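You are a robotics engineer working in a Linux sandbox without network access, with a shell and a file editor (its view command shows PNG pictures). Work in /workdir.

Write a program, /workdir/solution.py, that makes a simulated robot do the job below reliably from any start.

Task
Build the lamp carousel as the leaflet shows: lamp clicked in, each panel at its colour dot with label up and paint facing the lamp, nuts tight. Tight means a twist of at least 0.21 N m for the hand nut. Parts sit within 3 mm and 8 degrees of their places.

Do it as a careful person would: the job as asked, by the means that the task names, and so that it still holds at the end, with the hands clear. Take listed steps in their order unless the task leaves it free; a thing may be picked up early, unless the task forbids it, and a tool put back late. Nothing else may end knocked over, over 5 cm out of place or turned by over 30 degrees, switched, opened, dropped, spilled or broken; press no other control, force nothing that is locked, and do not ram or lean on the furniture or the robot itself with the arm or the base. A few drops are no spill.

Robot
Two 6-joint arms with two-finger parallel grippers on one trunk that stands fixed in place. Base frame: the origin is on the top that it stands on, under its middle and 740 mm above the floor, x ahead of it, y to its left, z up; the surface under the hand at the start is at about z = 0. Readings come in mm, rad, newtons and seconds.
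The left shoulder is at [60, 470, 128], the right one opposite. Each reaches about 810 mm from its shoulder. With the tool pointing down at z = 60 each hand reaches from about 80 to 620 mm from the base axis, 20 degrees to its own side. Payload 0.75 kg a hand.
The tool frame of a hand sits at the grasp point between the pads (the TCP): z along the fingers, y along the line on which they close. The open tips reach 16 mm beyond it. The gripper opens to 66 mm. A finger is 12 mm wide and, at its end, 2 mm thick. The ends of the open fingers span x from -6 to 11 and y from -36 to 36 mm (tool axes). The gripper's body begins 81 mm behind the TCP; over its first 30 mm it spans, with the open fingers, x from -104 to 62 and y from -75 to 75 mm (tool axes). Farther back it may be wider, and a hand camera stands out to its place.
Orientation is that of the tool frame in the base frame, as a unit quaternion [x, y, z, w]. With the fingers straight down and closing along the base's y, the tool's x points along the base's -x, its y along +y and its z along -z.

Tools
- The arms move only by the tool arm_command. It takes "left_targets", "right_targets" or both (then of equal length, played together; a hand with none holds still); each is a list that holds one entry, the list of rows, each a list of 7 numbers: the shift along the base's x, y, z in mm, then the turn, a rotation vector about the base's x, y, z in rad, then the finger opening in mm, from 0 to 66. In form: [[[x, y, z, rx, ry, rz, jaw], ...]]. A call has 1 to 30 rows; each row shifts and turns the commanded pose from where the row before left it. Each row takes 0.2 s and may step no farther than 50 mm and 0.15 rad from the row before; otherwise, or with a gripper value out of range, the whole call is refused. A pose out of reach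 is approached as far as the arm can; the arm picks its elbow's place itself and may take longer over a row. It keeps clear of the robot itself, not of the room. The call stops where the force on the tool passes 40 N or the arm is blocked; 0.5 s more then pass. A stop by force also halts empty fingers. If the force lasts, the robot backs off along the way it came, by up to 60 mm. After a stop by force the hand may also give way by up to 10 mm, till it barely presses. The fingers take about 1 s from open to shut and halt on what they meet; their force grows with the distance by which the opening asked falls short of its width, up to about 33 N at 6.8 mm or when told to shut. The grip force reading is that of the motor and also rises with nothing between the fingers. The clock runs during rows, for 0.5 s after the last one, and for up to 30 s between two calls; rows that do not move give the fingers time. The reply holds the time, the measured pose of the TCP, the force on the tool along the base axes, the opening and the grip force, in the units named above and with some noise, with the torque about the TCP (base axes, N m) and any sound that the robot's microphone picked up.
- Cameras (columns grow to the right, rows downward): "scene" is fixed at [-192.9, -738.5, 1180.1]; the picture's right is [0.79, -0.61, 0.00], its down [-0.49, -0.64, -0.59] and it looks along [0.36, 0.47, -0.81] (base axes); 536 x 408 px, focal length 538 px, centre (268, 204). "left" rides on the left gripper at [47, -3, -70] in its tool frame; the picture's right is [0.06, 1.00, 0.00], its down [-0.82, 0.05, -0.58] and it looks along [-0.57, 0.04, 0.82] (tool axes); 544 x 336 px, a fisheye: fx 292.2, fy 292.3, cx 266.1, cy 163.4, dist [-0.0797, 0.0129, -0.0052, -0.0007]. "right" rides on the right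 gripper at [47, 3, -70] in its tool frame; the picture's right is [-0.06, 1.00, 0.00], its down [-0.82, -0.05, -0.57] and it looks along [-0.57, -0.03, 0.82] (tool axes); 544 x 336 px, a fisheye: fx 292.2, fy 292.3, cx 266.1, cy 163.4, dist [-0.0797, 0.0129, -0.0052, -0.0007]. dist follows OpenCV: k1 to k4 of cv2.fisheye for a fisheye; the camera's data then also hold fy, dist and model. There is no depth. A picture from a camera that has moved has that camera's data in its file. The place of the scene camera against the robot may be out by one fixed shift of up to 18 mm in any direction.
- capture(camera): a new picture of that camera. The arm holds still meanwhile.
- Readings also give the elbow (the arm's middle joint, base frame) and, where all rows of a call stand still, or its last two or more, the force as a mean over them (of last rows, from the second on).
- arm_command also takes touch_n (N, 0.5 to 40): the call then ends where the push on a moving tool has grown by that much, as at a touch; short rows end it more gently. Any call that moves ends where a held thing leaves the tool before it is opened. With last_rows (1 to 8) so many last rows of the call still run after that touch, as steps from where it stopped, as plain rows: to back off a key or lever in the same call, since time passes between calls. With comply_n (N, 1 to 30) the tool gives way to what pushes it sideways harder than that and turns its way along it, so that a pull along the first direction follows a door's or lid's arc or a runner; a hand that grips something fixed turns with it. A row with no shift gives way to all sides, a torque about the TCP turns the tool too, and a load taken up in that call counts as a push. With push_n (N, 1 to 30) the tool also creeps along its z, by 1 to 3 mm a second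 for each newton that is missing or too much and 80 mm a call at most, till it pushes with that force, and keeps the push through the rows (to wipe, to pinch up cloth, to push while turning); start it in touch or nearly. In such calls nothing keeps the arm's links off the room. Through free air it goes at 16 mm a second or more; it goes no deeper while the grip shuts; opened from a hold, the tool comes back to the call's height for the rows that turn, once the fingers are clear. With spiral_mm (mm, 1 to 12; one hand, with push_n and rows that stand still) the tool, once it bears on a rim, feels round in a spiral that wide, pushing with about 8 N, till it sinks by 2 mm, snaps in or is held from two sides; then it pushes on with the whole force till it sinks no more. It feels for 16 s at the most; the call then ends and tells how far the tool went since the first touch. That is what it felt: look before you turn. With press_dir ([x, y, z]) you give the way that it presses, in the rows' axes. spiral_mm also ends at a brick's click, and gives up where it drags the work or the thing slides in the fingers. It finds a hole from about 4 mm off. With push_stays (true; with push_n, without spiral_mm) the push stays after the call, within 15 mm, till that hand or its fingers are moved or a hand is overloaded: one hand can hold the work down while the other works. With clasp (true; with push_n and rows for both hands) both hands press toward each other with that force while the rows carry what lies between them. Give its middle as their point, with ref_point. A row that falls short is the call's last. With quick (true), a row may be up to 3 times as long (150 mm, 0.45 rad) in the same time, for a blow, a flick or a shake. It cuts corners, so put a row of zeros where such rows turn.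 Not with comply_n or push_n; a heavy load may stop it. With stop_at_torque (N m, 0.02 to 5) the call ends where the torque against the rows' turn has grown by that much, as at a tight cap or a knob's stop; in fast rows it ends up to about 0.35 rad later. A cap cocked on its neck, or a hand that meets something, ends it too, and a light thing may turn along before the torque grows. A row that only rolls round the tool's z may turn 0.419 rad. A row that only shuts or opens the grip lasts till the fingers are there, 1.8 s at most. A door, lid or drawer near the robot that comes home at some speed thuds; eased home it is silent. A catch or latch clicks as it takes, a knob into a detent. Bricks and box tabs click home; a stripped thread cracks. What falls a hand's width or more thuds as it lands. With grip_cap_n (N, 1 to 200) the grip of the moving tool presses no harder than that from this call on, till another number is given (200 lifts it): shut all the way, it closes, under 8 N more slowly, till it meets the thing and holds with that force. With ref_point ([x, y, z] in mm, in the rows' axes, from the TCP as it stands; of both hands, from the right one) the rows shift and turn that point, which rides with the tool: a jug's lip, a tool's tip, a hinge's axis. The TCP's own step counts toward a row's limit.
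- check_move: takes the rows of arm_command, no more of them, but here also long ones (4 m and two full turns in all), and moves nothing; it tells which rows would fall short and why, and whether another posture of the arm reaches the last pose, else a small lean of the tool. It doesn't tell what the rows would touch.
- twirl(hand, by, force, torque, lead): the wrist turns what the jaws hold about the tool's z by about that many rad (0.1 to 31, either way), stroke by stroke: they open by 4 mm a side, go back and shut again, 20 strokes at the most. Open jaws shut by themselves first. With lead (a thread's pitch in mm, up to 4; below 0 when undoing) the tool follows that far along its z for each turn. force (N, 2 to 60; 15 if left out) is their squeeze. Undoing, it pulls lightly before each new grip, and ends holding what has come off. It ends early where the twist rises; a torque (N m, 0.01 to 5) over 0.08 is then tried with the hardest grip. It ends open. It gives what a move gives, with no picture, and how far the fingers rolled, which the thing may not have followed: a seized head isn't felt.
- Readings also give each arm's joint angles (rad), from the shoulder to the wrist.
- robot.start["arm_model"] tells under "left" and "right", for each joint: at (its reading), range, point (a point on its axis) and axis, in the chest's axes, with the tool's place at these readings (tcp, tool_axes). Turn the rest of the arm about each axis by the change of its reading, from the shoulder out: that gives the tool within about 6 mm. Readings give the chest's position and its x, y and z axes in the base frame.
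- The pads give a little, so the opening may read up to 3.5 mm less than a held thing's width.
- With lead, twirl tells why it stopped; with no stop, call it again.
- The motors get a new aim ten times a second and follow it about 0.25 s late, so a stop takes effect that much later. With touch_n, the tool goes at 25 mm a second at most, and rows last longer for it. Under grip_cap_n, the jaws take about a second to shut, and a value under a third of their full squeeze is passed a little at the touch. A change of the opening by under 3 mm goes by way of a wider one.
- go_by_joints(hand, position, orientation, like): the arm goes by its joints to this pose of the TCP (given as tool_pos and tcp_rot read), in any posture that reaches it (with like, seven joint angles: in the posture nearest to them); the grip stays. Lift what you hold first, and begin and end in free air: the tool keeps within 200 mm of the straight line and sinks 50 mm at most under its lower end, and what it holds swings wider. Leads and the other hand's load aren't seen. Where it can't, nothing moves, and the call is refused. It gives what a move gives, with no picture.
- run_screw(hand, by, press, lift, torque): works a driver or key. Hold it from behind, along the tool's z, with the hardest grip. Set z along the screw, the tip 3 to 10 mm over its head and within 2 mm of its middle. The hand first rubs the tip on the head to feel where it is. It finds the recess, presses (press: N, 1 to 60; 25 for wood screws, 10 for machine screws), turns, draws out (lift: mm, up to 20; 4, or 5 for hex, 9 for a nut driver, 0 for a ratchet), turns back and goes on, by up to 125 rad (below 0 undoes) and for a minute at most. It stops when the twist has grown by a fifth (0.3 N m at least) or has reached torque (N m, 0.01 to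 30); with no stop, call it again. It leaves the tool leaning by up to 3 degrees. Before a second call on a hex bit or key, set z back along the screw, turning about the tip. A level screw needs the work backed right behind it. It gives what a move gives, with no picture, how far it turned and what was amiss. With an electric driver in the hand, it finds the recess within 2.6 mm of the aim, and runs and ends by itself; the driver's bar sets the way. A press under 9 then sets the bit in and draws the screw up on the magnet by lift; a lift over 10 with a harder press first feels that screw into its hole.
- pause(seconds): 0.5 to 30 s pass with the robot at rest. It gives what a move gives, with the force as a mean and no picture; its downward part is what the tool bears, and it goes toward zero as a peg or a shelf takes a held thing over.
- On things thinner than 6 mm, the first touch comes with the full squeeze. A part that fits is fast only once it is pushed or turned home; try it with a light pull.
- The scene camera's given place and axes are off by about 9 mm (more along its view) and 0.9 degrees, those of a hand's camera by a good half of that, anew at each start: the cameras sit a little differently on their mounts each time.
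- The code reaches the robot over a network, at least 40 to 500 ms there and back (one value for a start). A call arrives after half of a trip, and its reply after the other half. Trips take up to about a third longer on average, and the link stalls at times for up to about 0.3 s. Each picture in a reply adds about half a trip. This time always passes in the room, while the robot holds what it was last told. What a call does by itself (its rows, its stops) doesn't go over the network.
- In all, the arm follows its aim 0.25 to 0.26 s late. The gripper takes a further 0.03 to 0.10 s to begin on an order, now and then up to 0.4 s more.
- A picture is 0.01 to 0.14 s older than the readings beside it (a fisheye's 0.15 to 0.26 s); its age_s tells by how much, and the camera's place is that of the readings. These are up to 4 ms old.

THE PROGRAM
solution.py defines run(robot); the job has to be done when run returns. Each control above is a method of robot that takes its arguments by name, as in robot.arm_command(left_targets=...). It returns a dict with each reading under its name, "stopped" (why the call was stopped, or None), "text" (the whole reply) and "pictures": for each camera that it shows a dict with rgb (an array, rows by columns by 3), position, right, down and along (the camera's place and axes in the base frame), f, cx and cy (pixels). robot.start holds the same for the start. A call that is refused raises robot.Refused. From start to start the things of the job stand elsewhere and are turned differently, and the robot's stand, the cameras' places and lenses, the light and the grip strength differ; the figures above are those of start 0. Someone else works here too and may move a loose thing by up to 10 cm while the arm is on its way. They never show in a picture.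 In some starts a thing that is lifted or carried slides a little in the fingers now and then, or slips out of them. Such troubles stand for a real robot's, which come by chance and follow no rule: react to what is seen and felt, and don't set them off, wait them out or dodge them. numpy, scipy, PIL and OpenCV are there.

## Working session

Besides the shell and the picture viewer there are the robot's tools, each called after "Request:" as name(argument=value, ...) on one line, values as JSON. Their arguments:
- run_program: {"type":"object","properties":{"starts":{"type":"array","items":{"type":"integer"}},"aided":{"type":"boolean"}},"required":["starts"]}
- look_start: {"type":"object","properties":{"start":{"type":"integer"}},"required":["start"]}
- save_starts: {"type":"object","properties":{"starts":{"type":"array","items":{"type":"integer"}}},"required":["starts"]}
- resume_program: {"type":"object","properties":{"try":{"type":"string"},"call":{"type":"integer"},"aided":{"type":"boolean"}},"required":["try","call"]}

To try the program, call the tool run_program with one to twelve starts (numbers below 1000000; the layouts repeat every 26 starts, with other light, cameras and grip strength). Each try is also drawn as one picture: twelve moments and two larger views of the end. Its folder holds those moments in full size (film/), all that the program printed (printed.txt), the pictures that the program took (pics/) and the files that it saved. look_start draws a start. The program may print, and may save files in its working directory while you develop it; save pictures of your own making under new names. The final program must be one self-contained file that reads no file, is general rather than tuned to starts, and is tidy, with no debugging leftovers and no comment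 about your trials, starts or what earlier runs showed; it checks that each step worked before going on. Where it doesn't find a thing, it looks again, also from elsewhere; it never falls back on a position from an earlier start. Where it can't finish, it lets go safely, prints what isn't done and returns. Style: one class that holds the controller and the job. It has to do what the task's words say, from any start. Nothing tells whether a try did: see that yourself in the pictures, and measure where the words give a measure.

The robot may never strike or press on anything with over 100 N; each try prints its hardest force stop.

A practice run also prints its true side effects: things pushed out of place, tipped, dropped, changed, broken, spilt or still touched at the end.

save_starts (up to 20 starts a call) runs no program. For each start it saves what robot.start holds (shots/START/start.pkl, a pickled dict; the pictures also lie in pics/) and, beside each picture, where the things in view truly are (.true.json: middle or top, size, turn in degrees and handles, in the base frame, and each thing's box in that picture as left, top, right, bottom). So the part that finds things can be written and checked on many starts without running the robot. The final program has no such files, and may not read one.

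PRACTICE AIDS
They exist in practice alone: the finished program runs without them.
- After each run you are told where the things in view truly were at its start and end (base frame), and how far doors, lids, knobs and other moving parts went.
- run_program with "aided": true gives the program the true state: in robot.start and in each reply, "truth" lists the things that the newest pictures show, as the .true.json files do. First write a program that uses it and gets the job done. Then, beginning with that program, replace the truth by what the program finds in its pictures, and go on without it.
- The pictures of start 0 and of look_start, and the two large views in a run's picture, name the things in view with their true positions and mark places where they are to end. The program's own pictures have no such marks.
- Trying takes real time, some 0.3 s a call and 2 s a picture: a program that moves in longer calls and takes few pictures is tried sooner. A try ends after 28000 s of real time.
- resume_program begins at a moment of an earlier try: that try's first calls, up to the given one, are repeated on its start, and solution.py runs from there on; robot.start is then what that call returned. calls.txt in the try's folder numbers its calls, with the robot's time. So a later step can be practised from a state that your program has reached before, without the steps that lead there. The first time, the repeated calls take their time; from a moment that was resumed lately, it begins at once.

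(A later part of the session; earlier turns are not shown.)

```bash
cd /workdir; cat src/c_parts.py src/d_core.py
```

```text
# ---------------------------------------------------------------- the parts
# A part's frame lies at the middle of its underside. The base's x points to the yellow dot, a panel's x out of its back.

PLATE, HUB_TOP, SOCKET_TOP, HOLDER_TOP, ROD_TOP, ROD_CIRCLE = 16.0, 24.0, 30.0, 32.0, 153.0, 93.0
SLOTS = {colour: spin(2, k * 60 * DEG) @ shift(78, 0, PLATE) for k, colour in enumerate(HUES)}
RODS = [spin(2, angle * DEG) @ shift(ROD_CIRCLE, 0, 0) for angle in (30, 150, 270)]
DOT = np.array([18., 0, 0])
ALL_TURNS = spin(2, np.arange(24) * 15 * DEG)
SHEET = spin(1, 30 * DEG)
HOLDER = box((-5.45, 5.45), (-28.9, 28.9), (0, HOLDER_TOP - PLATE))
RACK_SLOTS = [shift(x, y, 8) for x, y in product((-38, 38), (62, 0, -62))]
RACK_PEGS = [shift(0, y, 6) for y in (78, 26, -26, -78)]
SOLIDS = {
    "base": [drum(107, 0, PLATE), drum(20, PLATE, HUB_TOP), drum(11.75, PLATE, SOCKET_TOP),
             *copies(SLOTS.values(), HOLDER), *copies(RODS, drum(4, PLATE, ROD_TOP))],
    "leaflet": [box((0, 190), (-212, 212), (0, 3)), *placed(SHEET, [box((-6, 12), (-216, 216), (0, 305))])],
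    "panel rack": [box((-57, 57), (-91, 91), (0, 8)), *copies(RACK_SLOTS, HOLDER)],
    "lamp rack": [box((-25, 25), (-102, 102), (0, 6)), *placed(RACK_PEGS[0], [drum(9, 0, 14)]), *copies(RACK_PEGS[1:], drum(4, 0, 30))],
    "ring stand": [box((-104, 104), (-8, 8), (0, 14)), box((-8, 8), (-104, 104), (0, 14))],
    "lamp": [drum(3, 0, 126), drum(7, 14, 110)],
    "narrow tube": [drum(15, 0, 114)],
    "wide tube": [drum(23.5, 0, 114)],
    "lid": [drum(20, 0, 7), drum(25, 7, 17)],
    "panel": [box((-1.5, 1.5), (-25, 25), (0, 120))],
    "spacer": [drum(7, 0, 122)],
    "ring": copies(spin(2, np.arange(12) * 30 * DEG), box((66, 102), (-20, 20), (0, 6))),
    "nut": [drum(7.3, 0, 5), drum(13, 5, 16)],
}


def base_edges(eye):
    out = [rim(107, PLATE, "not mat", 72), rim(11.75, SOCKET_TOP, "light", 24), rim(-4.1, SOCKET_TOP - 1, "light", 12),
           end_arc(eye, 19.9, HUB_TOP, 1, "dark", 30)]
    for slot in SLOTS.values():
        local = apply(inverse(slot), eye)
        holder = box_outline(local, HOLDER, "dark", 5)
        edges = [holder[holder[:, 2] > 4], rim(8.25, 0, "vivid", 16, DOT[:2])]
        for side in (-1, 1):
            if -side * local[0] > -0.3 * local[2] and abs(local[0]) < 0.9 * local[2]:
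                edges.append(line((side * 2.6, -22, 13.9), (side * 2.6, 22, 13.9), side * X, "dark", 8))
        out.append(moved(slot, np.vstack(edges)))
    return np.vstack(out)


def panel_rack_edges(eye):
    return box_outline(eye, SOLIDS["panel rack"][0], "dark", 5)


def lamp_rack_edges(eye):
    return box_outline(eye, SOLIDS["lamp rack"][0], "dark", 5)


def lamp_edges(eye):
    return np.vstack([flanks(eye, 2.9, 111, 124, "warm", 6), end_arc(eye, 2.3, 125.7, 1, "warm", 10),
                      flanks(eye, 3.8, 2, 13, "warm", 8), end_arc(eye, 2.8, 0, -1, "warm", 12),
                      flanks(eye, 5.6, 28, 92, ("not mat", "light"), 20),
                      drum_outline(eye, 6.8, 93.5, 109.3, EITHER, 14, 5), drum_outline(eye, 6.8, 14.7, 26.5, EITHER, 14, 5)])


def narrow_tube_edges(eye):
    return drum_outline(eye, 14.7, 0, 114, "glassy", 40, 26)


def wide_tube_edges(eye):
    return drum_outline(eye, 23.5, 0, 114, "warm", 48, 26)


def lid_edges(eye):
    return np.vstack([drum_outline(eye, 24.8, 7.3, 16.8, ("light", "dull"), 60, 3), end_arc(eye, 4.4, 16, -1, "dark", 16)])


def panel_edges(eye):
    edges = box_outline(eye, SOLIDS["panel"][0], EITHER, 4, creases=True)
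    if eye[0] > -0.2 * length(eye - 60 * Z):
        return edges
    corners, paint = np.array([(-1.5, -25, 0), (-1.5, 25, 0), (-1.5, 25, 100), (-1.5, -25, 100)]), ("vivid", "dark")
    return np.vstack([edges[edges[:, 2] > 102], *(line(corners[k - 1], corners[k], way, paint, count) for k, way, count in
                                                  zip(range(4), (-Y, -Z, Y, Z), (24, 12, 24, 12)))])


def spacer_edges(eye):
    return drum_outline(eye, 7, 0, 122, "blue", 24, 28)


def ring_edges(eye):
    inner = rim(-66, 6, "red", 60)
    inner[facing(inner, eye), 2] = 0
    return np.vstack([drum_outline(eye, 104, 0, 6, "red", 90, 0), inner, *(rim(-5, 5, "red", 14, rod[:2, 3]) for rod in RODS)])


def nut_edges(eye):
    """The outline of the star-shaped knob, and of its collar when seen from the side."""
    star, out = spin(2, np.arange(16) * np.pi / 8)[:, :3, 0] * np.tile((14, 11.8), 8)[:, None], []
    for start, end in zip(star, np.roll(star, -1, 0)):
        up = -1 if (eye @ unit(start + end) > 13) == (eye[2] > 16) else 1
        level = (10.5 + 5.5 * up) * Z
        out.append(line(start + level, end + level, unit(np.cross(end - start, Z)) + 0.3 * up * Z, "dark", 3, 0.2))
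    bearings, elevation = wrapped(heading(star - eye) - heading(-eye)), np.arctan2(eye[2] - 10, length(eye[:2]))
    if elevation < 75 * DEG:
        out += [line(tip + 5 * Z, tip + 16 * Z, unit(tip), "dark", 6, 0.15) for tip in star[[bearings.argmin(), bearings.argmax()]]]
    if elevation < 35 * DEG:
        out += [flanks(eye, 7.3, 0, 4, "dark", 3), end_arc(eye, 7.3, 0, -1, "dark", 20)]
    return np.vstack(out)


def finger_edges(opening):
    out = []
    for side in (-1, 1):
        back, front, far, side_low, side_high = np.array(
            [(-2, -0.08, 16), (7.8, -0.04, 16), (-20.6, 5.1, -35), (7.8, 1.9, 16), (18.9, 26.3, -40)]) * (1, side, 1) + side * opening / 2 * Y
        out += [line(back, far, -X, "dark", 24), line(back, front, Z, "dark", 8, 0.2), line(side_low, side_high, (1, 0.3 * side, 0.3), "dark", 20)]
    return np.vstack(out)


EDGES = {"base": base_edges, "panel rack": panel_rack_edges, "lamp rack": lamp_rack_edges, "lamp": lamp_edges,
         "narrow tube": narrow_tube_edges, "wide tube": wide_tube_edges, "lid": lid_edges, "panel": panel_edges,
         "spacer": spacer_edges, "ring": ring_edges, "nut": nut_edges}


def circles(radii, heights, count=12):
    return np.vstack([rim(radius, height, "light", count)[:, :3] for radius, height in product(radii, heights)])


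def lattice(xs, ys, zs):
    return np.array(list(product(xs, ys, zs)), float)


def fringe(x, y, z):
    """Points round a rectangle."""
    return np.vstack([lattice((-x, x), np.linspace(-y, y, 14), [z]), lattice(np.linspace(-x, x, int(14 * x / y)), (-y, y), [z])])


# By what a thing is first found: groups of points that show a tint, and the turns that have to be tried.
MARKS = {
    "base": ([("white", circles((35, 55, 100), [PLATE])), ("mat", circles([118], [0], 36)),
              ("black", np.vstack([apply(slot, lattice([0], (-22, -8, 8, 22), [12])) for slot in SLOTS.values()]))], (0, 60, 4)),
    "leaflet": ([("white", apply(SHEET, np.vstack([lattice([0], np.linspace(-200, 200, 15), [12]), lattice([0], (-202, 202), range(30, 160, 20))]))),
                 ("mat", np.vstack([lattice([-10], np.linspace(-200, 200, 15), [0]), lattice(range(0, 70, 10), (-222, 222), [0])]))], (-40, 40, 2)),
    "panel rack": ([("black", fringe(51, 85, 8)), ("mat", fringe(67, 101, 0))], (0, 180, 3)),
    "lamp rack": ([("black", fringe(19, 96, 6)), ("mat", fringe(35, 112, 0)), ("blue", lattice([0], (-78, -26, 26, 78), (40, 70, 100)))], (0, 180, 3)),
    "ring": ([("red", circles((72, 98), [6], 18)), ("mat", circles([116], [0], 24))], (0, 1, 1)),
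    "ring stand": ([(tint, np.vstack(apply(ALL_TURNS[::6], lattice((35, 45, 55), (-aside, aside), [12])))) for tint, aside in (("black", 5), ("mat", 16))], (0, 90, 3)),
    "narrow tube": ([("glassy", circles([9], (12, 40, 72, 104), 6)), ("mat", circles([24], [0]))], (0, 1, 1)),
    "wide tube": ([("amber", circles([16], (12, 40, 72, 104), 6)), ("mat", circles([33], [0]))], (0, 1, 1)),
    "lid": ([("white", circles((12, 20), [16])), ("mat", circles([36], [0]))], (0, 1, 1)),
    "nut": ([("black", circles([8], [12], 8)), ("mat", circles([23], [4]))], (0, 1, 1)),
}
ROBOT_SOLIDS = [drum(55, 0, 60), drum(38, 0, 120), *placed(shift(0, 0, 100) @ spin(1, -18 * DEG), [drum(30, 0, 700)]),
                *(solid for place in SHOULDER.values() for solid in placed(shift(*place[:2], 0), [drum(112, 0, 22), drum(76, 0, 190)]))]


# ---------------------------------------------------------------- how the parts are held

PINCH, HOVER = np.array([2.0, 0, 10.0]), 45
SHIFTED = spread(5, 5, 0.02, 1e-4, 1e-4, 0.05)
LEANS = np.array([0, 8, 16, 24, 32, 40, 50, -10, -20, -30, -40]) * DEG


def grips(places, yaws=(0,), leans=LEANS):
    """Tool poses in a part's frame that pinch it at one of these places."""
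    return np.array([place @ pointing(yaw, lean) @ pose(place=-PINCH) for place, yaw, lean in product(places, yaws, leans)])


def holding(width, gap, force, options, turns=ALL_TURNS):
    """How wide a part is in the fingers, the gap on each side before they shut, and the turns that leave it alike."""
    return Record(width=width, opening=min(66, width + 2 * gap), force=force, grips=options, turns=turns)


ACROSS = (90 * DEG, -90 * DEG)
HOLDS = {
    "lamp": holding(14, 10, 200, grips([shift(0, 0, 101)])),
    "narrow tube": holding(30, 10, 20, grips([shift(0, 0, 100)])),
    "wide tube": holding(47, 10, 20, grips([shift(0, 0, 100)])),
    "lid": holding(50, 8, 20, grips([shift(0, 0, 12)])),
    "panel": holding(3, 10, 200, grips([shift(0, y, 108) for y in (0, -10, 10)], ACROSS), ALL_TURNS[:1]),
    "spacer": holding(14, 6, 200, grips([shift(0, 0, 112)])),
    "ring": holding(38, 10, 200, grips(ALL_TURNS @ shift(85, 0, 2), ACROSS, LEANS[[0, 2, 4, 8]]), ALL_TURNS[::8]),
    "nut": holding(26, 9, 200, grips([shift(-1, 0, 11)], leans=np.array([0, 4, 8, 12, 16, 24, 32]) * DEG)),
}
# A nut runs down its rod by this many rad. The wrist's axis meets the pads at SPINDLE, and the hand sweeps SWEEP round it.
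THREAD_START, LEAD, RUN_DOWN, TIGHT = 151.6, 1.25 / (2 * np.pi), 38.0, 0.21
SPINDLE, SWEEP = np.array([1.0, 0, 10.0]), [drum(75, -84, -43), drum(124, -160, -79), drum(42, -245, -105)]


# Where a part that has caught on its opening is tried next.
FEELERS = np.array([(0, 0), (0, 0), (0, 0), (0.8, 0), (-0.8, 0), (0, 0), (0, 1), (0, -1), (0, 0), (1.5, 1), (-1.5, -1), (1.5, -1), (-1.5, 1)])


def seat_on(parent, local, *gates, lean=np.inf):
    """A place for a part: the heights at which it has to pass an opening on its way down, and how far the tool may lean."""
    return Record(parent=parent, local=local, gates=gates, lean=lean)


# ---------------------------------------------------------------- the table

CELL = 4.0
TABLE = (250, -70), (370, 560)
ROOM_WALLS = [box((640, 1000), (-900, 900), (0, 200))]
UNSEEN_WALLS = ROOM_WALLS + [box((-150, 640), (-640, 430), (0, 156)), box((470, 640), (-340, 220), (0, 275))]
# Where a hand looks over the table from, round after round: x, y to its own side, turn towards the middle and lean.
OVERLOOKS = (((230, 430, 90, -10), (120, 300, 20, -5), (300, 180, 70, 0), (330, 260, 150, -10)),
             ((400, 400, 40, -5), (60, 230, 80, 0), (180, 130, 10, -5), (260, 420, -40, -10)),
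             ((330, 330, 0, -15), (40, 260, 0, 10), (380, 260, 110, -15), (200, 250, 120, -10)))

STANDS_ALONE = ("narrow tube", "wide tube", "lid", "nut")
STEPS = ["lamp", "narrow tube", "wide tube", "lid", "blue panel", "yellow panel", "red panel", "orange panel", "green panel",
         "purple panel", *["spacer"] * 3, "ring", *["nut"] * 3]


class Builder:
    """Keeps track of the arms and the parts, moves the arms, and does the job."""

    def __init__(self, robot):
        self.robot, self.rng = robot, np.random.default_rng(0)
        self.cov, self.things, self.arms = np.zeros((0, 0)), [], {}
        self.walls, self.base, self.stand, self.move, self.reply = UNSEEN_WALLS, None, None, None, robot.start
        self.clicked, self.idling, self.to_do = False, [], list(STEPS)
        for side in SHOULDER:
            tool = self.tool_reading(robot.start, side)
            joints = solve_joints(side, tool)[0]
            arm = self.arms[side] = Record(
                kind="hand", name=side, index=self.new_states(ARM_SIGMA), errors=np.zeros(24), joints=joints, command=tool,
                in_step=False, lag=np.zeros(6), opening=robot.start[side + "_width"], jaw=66.0, held=None, mat=MAT,
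                mount=inverse(tool) @ self.camera_reading(robot.start["pictures"][side]))
            arm.camera = Record(kind="camera", parent=arm, local=arm.mount, index=self.new_states(MOUNT_SIGMA))
        self.left, self.right = self.arms.values()

    # ------------------------------------------------------------ what is believed

    def new_states(self, sigma):
        count = len(self.cov)
        self.cov = np.pad(self.cov, (0, len(sigma)))
        self.cov[count:, count:] = np.diag(np.square(sigma))
        return slice(count, len(self.cov))

    def add(self, kind, local, sigma, parent=None, name=None):
        thing = Record(kind=kind, name=name or kind, parent=parent, local=local, index=self.new_states(sigma))
        self.things.append(thing)
        return thing

    def assume(self, thing, parent, local, sigma):
        """Forgets what was known of a thing's pose and gives it a new one."""
        thing.parent, thing.local = parent, local
        self.cov[thing.index] = self.cov[:, thing.index] = 0
        self.loosen(thing, spread(*sigma))

    def loosen(self, thing, doubt):
        self.cov[thing.index, thing.index] += doubt

    def attach(self, thing, parent):
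        """Lets a thing ride with another one from now on."""
        frame, slopes = self.frame(thing), self.relative_slopes(thing, parent)
        thing.parent, thing.local = parent, inverse(self.frame(parent)) @ frame
        self.cov[thing.index] = slopes @ self.cov
        self.cov[:, thing.index] = self.cov @ slopes.T

    def frame(self, thing):
        if thing is None:
            return np.eye(4)
        if thing.kind == "hand":
            return chain(thing.name, thing.joints, thing.errors)[-1]
        return self.frame(thing.parent) @ thing.local

    def relative(self, thing, other):
        return inverse(self.frame(other)) @ self.frame(thing)

    def slopes(self, thing):
        """How each error in the filter twists a thing, in the robot's base frame."""
        if thing is None:
            return np.zeros((6, len(self.cov)))
        if thing.kind == "hand":
            frames, out = chain(thing.name, thing.joints, thing.errors), self.slopes(None)
            out[:, thing.index] = np.hstack([adjoint(frames[0]), joint_twists(frames), adjoint(frames[2])[:, :3],
                                             adjoint(frames[3])[:, :3], adjoint(frames[7])])
            return out
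        out = self.slopes(thing.parent)
        out[:, thing.index] += adjoint(self.frame(thing))
        return out

    def relative_slopes(self, thing, other):
        return adjoint(inverse(self.frame(thing))) @ (self.slopes(thing) - self.slopes(other))

    def doubt(self, thing, other):
        """The covariance of a thing's pose against another's, in the thing's axes."""
        slopes = self.relative_slopes(thing, other)
        out = slopes @ self.cov @ slopes.T
< truncated lines 289-346 >
...  return shot

    def finger_mask(self, shot, opening):
        mask, back = np.zeros(shot.free.shape, np.uint8), inverse(shot.arm.camera.local)
        for side in (-1, 1):
            corners = np.array([(-28, 7.2, -55), (-11.3, 2.5, -9.5), (-2, 0, 16), (7.8, 0, 16), (7.8, 1.9, 16), (13.4, 14.1, -12), (17.5, 23.3, -33)])
            outline = project(shot.lens, apply(back, (corners + opening / 2 * Y) * (1, side, 1)))
            border = shot.lens["cx"] + side * 400
            cv2.fillPoly(mask, [np.round(np.vstack([outline, (border, outline[-1, 1] - 28), (border, 500)])).astype(np.int32)], 1)
        return cv2.dilate(mask, np.ones((9, 9), np.uint8)) > 0

    def visible_edges(self, thing, camera, others):
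        """The edges of a thing that a camera at this pose would have in its line of sight."""
        frame = self.frame(thing)
        eye = apply(inverse(frame), camera[:3, 3])
        edges = EDGES[thing.kind](eye)
        own = hidden(eye, edges[:, :3], SOLIDS[thing.kind], -2.2)
        return edges[~(own | hidden(camera[:3, 3], apply(frame, edges[:, :3]), others, 0.8))]

    def match(self, shot, thing, slack=0):
        """The best match of a thing's edges in a picture, or None if too little of it is in view."""
        camera = shot.arm.camera
        frame, prior = self.relative(thing, camera), self.doubt(thing, camera) + slack
        if thing.kind == "hand":
            edges = finger_edges(thing.opening)
        else:
            edges = self.visible_edges(thing, self.frame(camera), self.solids((thing, shot.arm), cameras=True))
        edges = edges[in_view(shot, project(shot.lens, apply(frame, edges[:, :3])))]
        if len(edges) < 12:
            return None
        tries = [fine_match(shot, edges, frame, prior, twist, (3, 2, 2)) for twist in rough_matches(shot, edges, frame, prior, self.rng)]
        best = max(tries, key=lambda found: found.score)
        best.edges = edges
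        return best

    def see(self, shot, thing, least=0.5, slack=None):
        """Corrects the filter by a thing in a picture, allowing for the slack if it fits much better so.

        Tells whether it was found, or None if too little of it is in view.
        """
        found = self.match(shot, thing)
        if found is None:
            return None
        if slack is not None and (found.share < 0.7 or found.surprise > 14):
            wider = self.match(shot, thing, slack)
            if wider.share > least + 0.05 and wider.surprise < 16 and wider.score > found.score + 7:
                self.loosen(thing, slack)
                found = wider
        if found.share < least or found.surprise > 30:
            return False if len(found.edges) > 25 else None
        self.correct(thing, shot.arm.camera, found.twist, found.news)
        return True

    # ------------------------------------------------------------ moving

    @staticmethod
    def tool_reading(reply, side):
        return pose(Rotation.from_quat(reply[side + "_tcp_rot"]).as_matrix(), reply[side + "_tool_pos"])

    def read(self, reply):
        self.reply = reply
        self.clicked |= any(sound in str(reply.get("heard")) for sound in ("snap", "click"))
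        for arm in self.arms.values():
            arm.opening = reply[arm.name + "_width"]
            self.set_joints(arm, solve_joints(arm.name, self.tool_reading(reply, arm.name))[0])

    def set_joints(self, arm, joints):
        """The farther an arm has moved, the less is known of its remaining error."""
        travel, arm.joints = length((joints - arm.joints) * (1.5, 1.5, 1, 1, 1, 0.4)), joints
        if travel > 0.004:
            keep, drift = np.exp(-0.02 - travel / 0.6), slice(arm.index.start + DRIFT.start, arm.index.stop)
            arm.errors[DRIFT] *= keep
            self.cov[drift] *= keep
            self.cov[:, drift] *= keep
            self.cov[drift, drift] += np.diag(ARM_SIGMA[DRIFT] ** 2) * (1 - keep ** 2)

    def send(self, arm, commands, free=True, **options):
        """Commands a hand through these poses. In free air the outcome teaches how the joints lag."""
        rows = []
        for command in commands:
            last = rows[-1] if rows else arm.command
            twist = to_twist(inverse(last) @ within_reach(arm.name, command))
            count = 1 + int(max(length(twist[:3]) / 48, length(twist[3:]) / 0.145))
            rows += [last @ from_twist(twist * (k + 1) / count) for k in range(count)]
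        for first in range(0, len(rows), 30):
            path = np.concatenate([[arm.command], rows[first:first + 30]])
            turns = Rotation.from_matrix(path[1:, :3, :3] @ np.swapaxes(path[:-1, :3, :3], 1, 2)).as_rotvec().round(7)
            steps = np.c_[np.diff(path[:, :3, 3], axis=0), turns, np.full(len(turns), arm.jaw)]
            before, arm.command = arm.joints, path[-1]
            self.read(self.robot.arm_command(**{arm.name + "_targets": [steps.tolist()]}, **options))
            if self.reply["stopped"] or any("out of reach" in key for key in self.reply):
                self.lose_command(arm)
                raise RuntimeError(f"the {arm.name} arm stopped: {self.reply['stopped'] or 'out of reach'}")
            self.learn_lag(arm, before, solve_joints(arm.name, path)[0], turns.any(), free)

    def learn_lag(self, arm, joints, aims, turned, free):
        """Each joint trails its aim by its sag and its friction; what that doesn't explain is kept for the next short move."""
        sag, friction = trailing(arm.name, aims)
        arm.lag = arm.lag * (0 if turned else 0.83)
        for rest, width in zip(aims[1:] - sag[1:] - arm.lag, friction[1:]):
            joints = np.clip(joints, rest - width, rest + width)
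        arm.lag += 0.6 * free * (joints - arm.joints)

    def lose_command(self, arm):
        """After a stop the robot's command is the pose that it measured then, which is only roughly known."""
        arm.command, arm.in_step = chain(arm.name, arm.joints + 0.5 * trailing(arm.name, arm.joints)[0])[-1], False

    def regain_command(self, arm):
        """Gives the robot its command as a whole pose, so that it is known again. The hand has to be in free air."""
        try:
            self.read(self.robot.go_by_joints(hand=arm.name, position=arm.command[:3, 3].tolist(),
                                              orientation=Rotation.from_matrix(arm.command[:3, :3]).as_quat().tolist()))
        except self.robot.Refused:
            return
        arm.in_step = not self.reply["stopped"]

    def slide(self, arm, way, point=(0, 0, 0), pace=12.0, free=True):
        """Shifts a point of the tool frame along a straight line."""
        count = max(2, int(np.ceil(length(way) / pace)))
        self.trace(arm, np.outer(np.arange(1, count + 1) / count, way), point, free)

    def trace(self, arm, offsets, point, free):
        """Leads a point of the tool frame through these offsets, without turning, making up for the joints' friction."""
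        command, joints, commands = arm.command, arm.joints, []
        for target in apply(self.frame(arm), point) + offsets:
            frames = chain(arm.name, joints, arm.errors)
            place, twists = apply(frames[-1], point), joint_twists(frames)
            effect = twists[:3] + np.cross(twists[3:].T, place).T
            step, (sag, friction) = target - place, trailing(arm.name, joints)
            for _ in range(2):
                command = pose(place=step) @ command
                aims = solve_joints(arm.name, pose(place=np.vstack([np.zeros(3), 0.01 * np.eye(3)])) @ command)[0]
                rest, slope = aims[0] - sag - 0.83 * arm.lag - joints, (aims[1:] - aims[0]).T / 0.01
                step = np.zeros(3)
                for _ in range(60):
                    lead = rest + slope @ step
                    change = lead - np.clip(lead, -friction, friction)
                    miss = target - place - effect @ change
                    if miss @ miss < 0.1 ** 2:
                        break
                    step = np.clip(step + 0.7 * miss, -20, 20)
            command, joints = pose(place=step) @ command, joints + change
            commands.append(command)
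        self.send(arm, commands + [command], free)

    def push(self, arm, way, pace=3.0):
        """Shifts only the command, so that the arm presses with about a newton for each mm that it can't follow."""
        count = max(1, int(np.ceil(length(way) / pace)))
        self.send(arm, [pose(place=way * (k + 1) / count) @ arm.command for k in range(count)], free=False)

    def settle(self, arm, goal, point=(0, 0, 0), within=0.5, tries=5):
        """Brings a point of the tool frame to a place. The height counts less."""
        for _ in range(tries):
            miss = goal - apply(self.frame(arm), point)
            if length(miss * (1, 1, 0.3)) < within:
                break
            self.slide(arm, miss, point)

    def set_jaw(self, arm, jaw, force=200):
        arm.jaw = float(np.clip(jaw, 0, 66))
        self.send(arm, [arm.command], free=False, grip_cap_n=force)

    def joints_for(self, arm, tools):
        """The joint readings at which the hand truly has these poses, and how far from its limits the arm is then."""
        guess = tools
        for _ in range(3):
            joints = solve_joints(arm.name, guess)[0]
            guess = tools @ inverse(chain(arm.name, joints, arm.errors)[-1]) @ chain(arm.name, joints)[-1]
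        joints, stretch = solve_joints(arm.name, guess)
        return joints, np.minimum(stretch - 4, 100 * np.minimum(joints - JOINT_LOW, JOINT_HIGH - joints).min(-1))

    def room(self, arm, joints, solids, opening=None, load=None):
        """The least gap between a hand, with its forearm and the balls that it carries, and the solids."""
        opening = arm.opening if opening is None else opening
        own = np.vstack([finger_balls(opening), balls(hand_solids(opening))] + ([] if load is None else [load]))
        frames = chain(arm.name, joints, arm.errors)
        centres = np.concatenate([apply(frames[7], own[:, :3]), apply(frames[3], np.outer((150, 200, 250, 300), Z))], -2)
        return clearance(centres, np.r_[own[:, 3], [45] * 4], solids)

    def travel(self, arm, tool, optional=False):
        """Takes a hand to a pose through free air, around whatever is in the way. Tells whether there was a way."""
        if not arm.in_step and self.room(arm, arm.joints, self.solids((arm, arm.held))) > 15:
            self.regain_command(arm)
        goal, margin = self.joints_for(arm, tool)
        path = self.route(arm, arm.joints, goal) if margin > -3 else None
        if path is None:
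            if optional:
                return False
            raise RuntimeError(f"the {arm.name} arm has no free way")
        steps = []
        for a, b in zip(path, path[1:]):
            fine = np.linspace(a, b, 60)
            tools = chain(arm.name, fine)[-1]
            turns = Rotation.from_matrix(tools[1:, :3, :3] @ np.swapaxes(tools[:-1, :3, :3], 1, 2)).magnitude()
            effort = np.r_[0, np.cumsum(np.maximum(length(np.diff(tools[:, :3, 3], axis=0)) / 30, turns / 0.1))] + np.arange(60) * 1e-6
            count = int(effort[-1]) + 3
            done = np.cumsum(np.minimum(1, (np.minimum(np.arange(count), np.arange(count)[::-1]) + 1) / 2.5))
            leg = np.interp(done / done[-1] * effort[-1], effort, np.linspace(0, 1, 60))[:, None] * (b - a) + a
            sag, friction = trailing(arm.name, leg)
            steps.append(leg + sag + friction * np.clip((b - a) / 0.004, -1, 1))
        self.send(arm, chain(arm.name, np.vstack(steps + [steps[-1][-1:]]))[-1])
        return True

    def route(self, arm, start, goal):
        """A chain of free straight legs in joint space, found by growing a tree of legs from each end."""
        solids = self.solids((arm, arm.held))
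        load = balls(placed(arm.held.local, SOLIDS[arm.held.kind])) if arm.held else None
        ends, weights = np.array([start, goal]), np.array([550, 500, 400, 250, 250, 90])
        end_tools, end_room = chain(arm.name, ends, arm.errors)[-1], self.room(arm, ends, solids, load=load)

        def free_share(a, b):
            """How much of a leg keeps the margin, which is narrower near the ends."""
            shares = np.linspace(0, 1, int(length((a - b) * weights) / 9) + 3)[1:]
            for part in np.array_split(shares, 1 + len(shares) // 16):
                joints = a + part[:, None] * (b - a)
                tools = chain(arm.name, joints, arm.errors)[-1]
                away = length((tools[:, None, :3, 3] - end_tools[:, :3, 3]) * (1, 1, 0.15))
                need = np.minimum(margin, (end_room - 1.5 + margin / 130 * away).min(1))
                clear = (self.room(arm, joints, solids, load=load) > need) & (tools[:, 2, 2] < -0.3)
                if not clear.all():
                    return max(part[clear.argmin()] - 2 * shares[0], 0)
            return 1

        def grow(tree, target):
            path = min(tree, key=lambda each: length((each[-1] - target) * weights))
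            share = free_share(path[-1], target)
            if share > 0:
                path = path + [path[-1] + share * (target - path[-1])]
                tree.append(path)
            return path, share

        def shortened(path):
            for k in range(len(path) - 2, 0, -1):
                if free_share(path[k - 1], path[k + 1]) == 1:
                    del path[k]
            return path

        for margin, count in ((22, 80), (12, 160), (6, 400)):
            if free_share(start, goal) == 1:
                return ends
            trees = [[start]], [[goal]]
            for k, target in enumerate(self.waypoints(arm, ends, count)):
                path = grow(trees[k % 2], target)[0]
                rest, share = grow(trees[1 - k % 2], path[-1])
                if share == 1:
                    path = shortened(shortened(path + rest[-2::-1]))
                    return path[::-1] if k % 2 else path
        return None

    def waypoints(self, arm, ends, count):
        """Postures to try on the way: above and behind each of the two ends in turn, then random ones."""
        lifts = [shift(0, 0, up) @ chain(arm.name, ends)[-1] @ shift(0, 0, -back) for up, back in ((30, 0), (70, 0), (120, 0), (0, 60), (170, 0))]
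        share, size = np.clip(self.rng.uniform(-0.7, 1.7, (count, 1)), 0, 1), self.rng.uniform(0.2, 1, (count, 1))
        tools = chain(arm.name, ends[0] + share * (ends[1] - ends[0]))[-1]
        inward = unit((SHOULDER[arm.name] - tools[:, :3, 3]) * (1, 1, 0))
        offsets = size * (self.rng.normal(size=(count, 3)) * 70 + 190 * Z + inward * self.rng.uniform(-40, 200, (count, 1)))
        joints = solve_joints(arm.name, np.vstack([*lifts, pose(place=offsets) @ tools]))[0]
        joints[-count:] += size * self.rng.normal(size=(count, 6)) * (0, 0, 0, 0.2, 0.25, 0.3)
        return np.clip(joints, np.maximum(JOINT_LOW, (-9, -9, 0.55, -9, -9, -9)), JOINT_HIGH)
```

```bash
cd /workdir; sed -n 72,140p src/d_core.py
```

```text
    def relative_slopes(self, thing, other):
        return adjoint(inverse(self.frame(thing))) @ (self.slopes(thing) - self.slopes(other))

    def doubt(self, thing, other):
        """The covariance of a thing's pose against another's, in the thing's axes."""
        slopes = self.relative_slopes(thing, other)
        out = slopes @ self.cov @ slopes.T
        return (out + out.T) / 2 + np.diag(np.repeat([0.1, 0.001], 3) ** 2)

    def correct(self, thing, other, twist, news):
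        """Takes in a finding, with information news, that has moved a thing by this twist against another."""
        prior, goal = self.doubt(thing, other), self.relative(thing, other) @ from_twist(twist)
        gain = np.linalg.solve(prior, self.relative_slopes(thing, other) @ self.cov).T
        for share in (1, 0.7):
            change = gain @ to_twist(inverse(self.relative(thing, other)) @ goal) * share
            for arm in self.arms.values():
                arm.errors = arm.errors + change[arm.index]
            for each in self.things + [self.left.camera, self.right.camera]:
                each.local = each.local @ from_twist(change[each.index])
            if length(twist[3:]) < 0.01:
                break
        self.cov -= gain @ (prior - np.linalg.inv(np.linalg.inv(prior) + news)) @ gain.T
        self.cov = (self.cov + self.cov.T) / 2

    def constrain(self, thing, other, twist, slopes, sigma):
        """Takes in that these measures of a thing's twist against another should come out as those of the twist given."""
        weighted = np.atleast_2d(slopes) / np.reshape(sigma, (-1, 1))
        news = weighted.T @ weighted
        self.correct(thing, other, np.linalg.solve(np.linalg.inv(self.doubt(thing, other)) + news, news @ twist), news)

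    def solids(self, skip=(), cameras=False):
        """Everything that takes up room, in the base frame; for cameras, everything that hides something."""
        out = [] if cameras else ROBOT_SOLIDS + self.walls
        for thing in self.things:
            if not any(thing is each for each in skip):
                out += placed(self.frame(thing), SOLIDS[thing.kind])
        for arm in self.arms.values():
            if not any(arm is each for each in skip):
                frames = chain(arm.name, arm.joints, arm.errors)
                out += placed(frames[7], hand_solids(arm.opening) + finger_solids(arm.opening)) + placed(frames[3], [drum(48, -40, 340)])
        return out

    # ------------------------------------------------------------ seeing

    @staticmethod
    def camera_reading(picture):
        axes = np.array([picture["right"], picture["down"], picture["along"]]).T
        return pose(Rotation.from_matrix(axes).as_matrix(), picture["position"])

    def snap(self, arm):
        """A picture from a hand's camera, with the fingers masked."""
        picture = self.robot.capture(camera=arm.name)["pictures"][arm.name]
        arm.joints = solve_joints(arm.name, self.camera_reading(picture) @ inverse(arm.mount))[0]
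        return self.prepare(arm, picture)

    def prepare(self, arm, picture):
        arm.mat = mat_colour(picture["rgb"], arm.mat)
        shot = develop(picture, arm.mat)
        shot.arm, shot.joints = arm, [each.joints for each in self.arms.values()]
        if arm.held is None and arm.opening > 15:
            self.see(shot, arm, 0.6)
        shot.free &= ~self.finger_mask(shot, arm.opening)
        if arm.opening > 60:
            arm.window = Record(lens=picture, free=shot.free)
        return shot

    def finger_mask(self, shot, opening):
        mask, back = np.zeros(shot.free.shape, np.uint8), inverse(shot.arm.camera.local)
```

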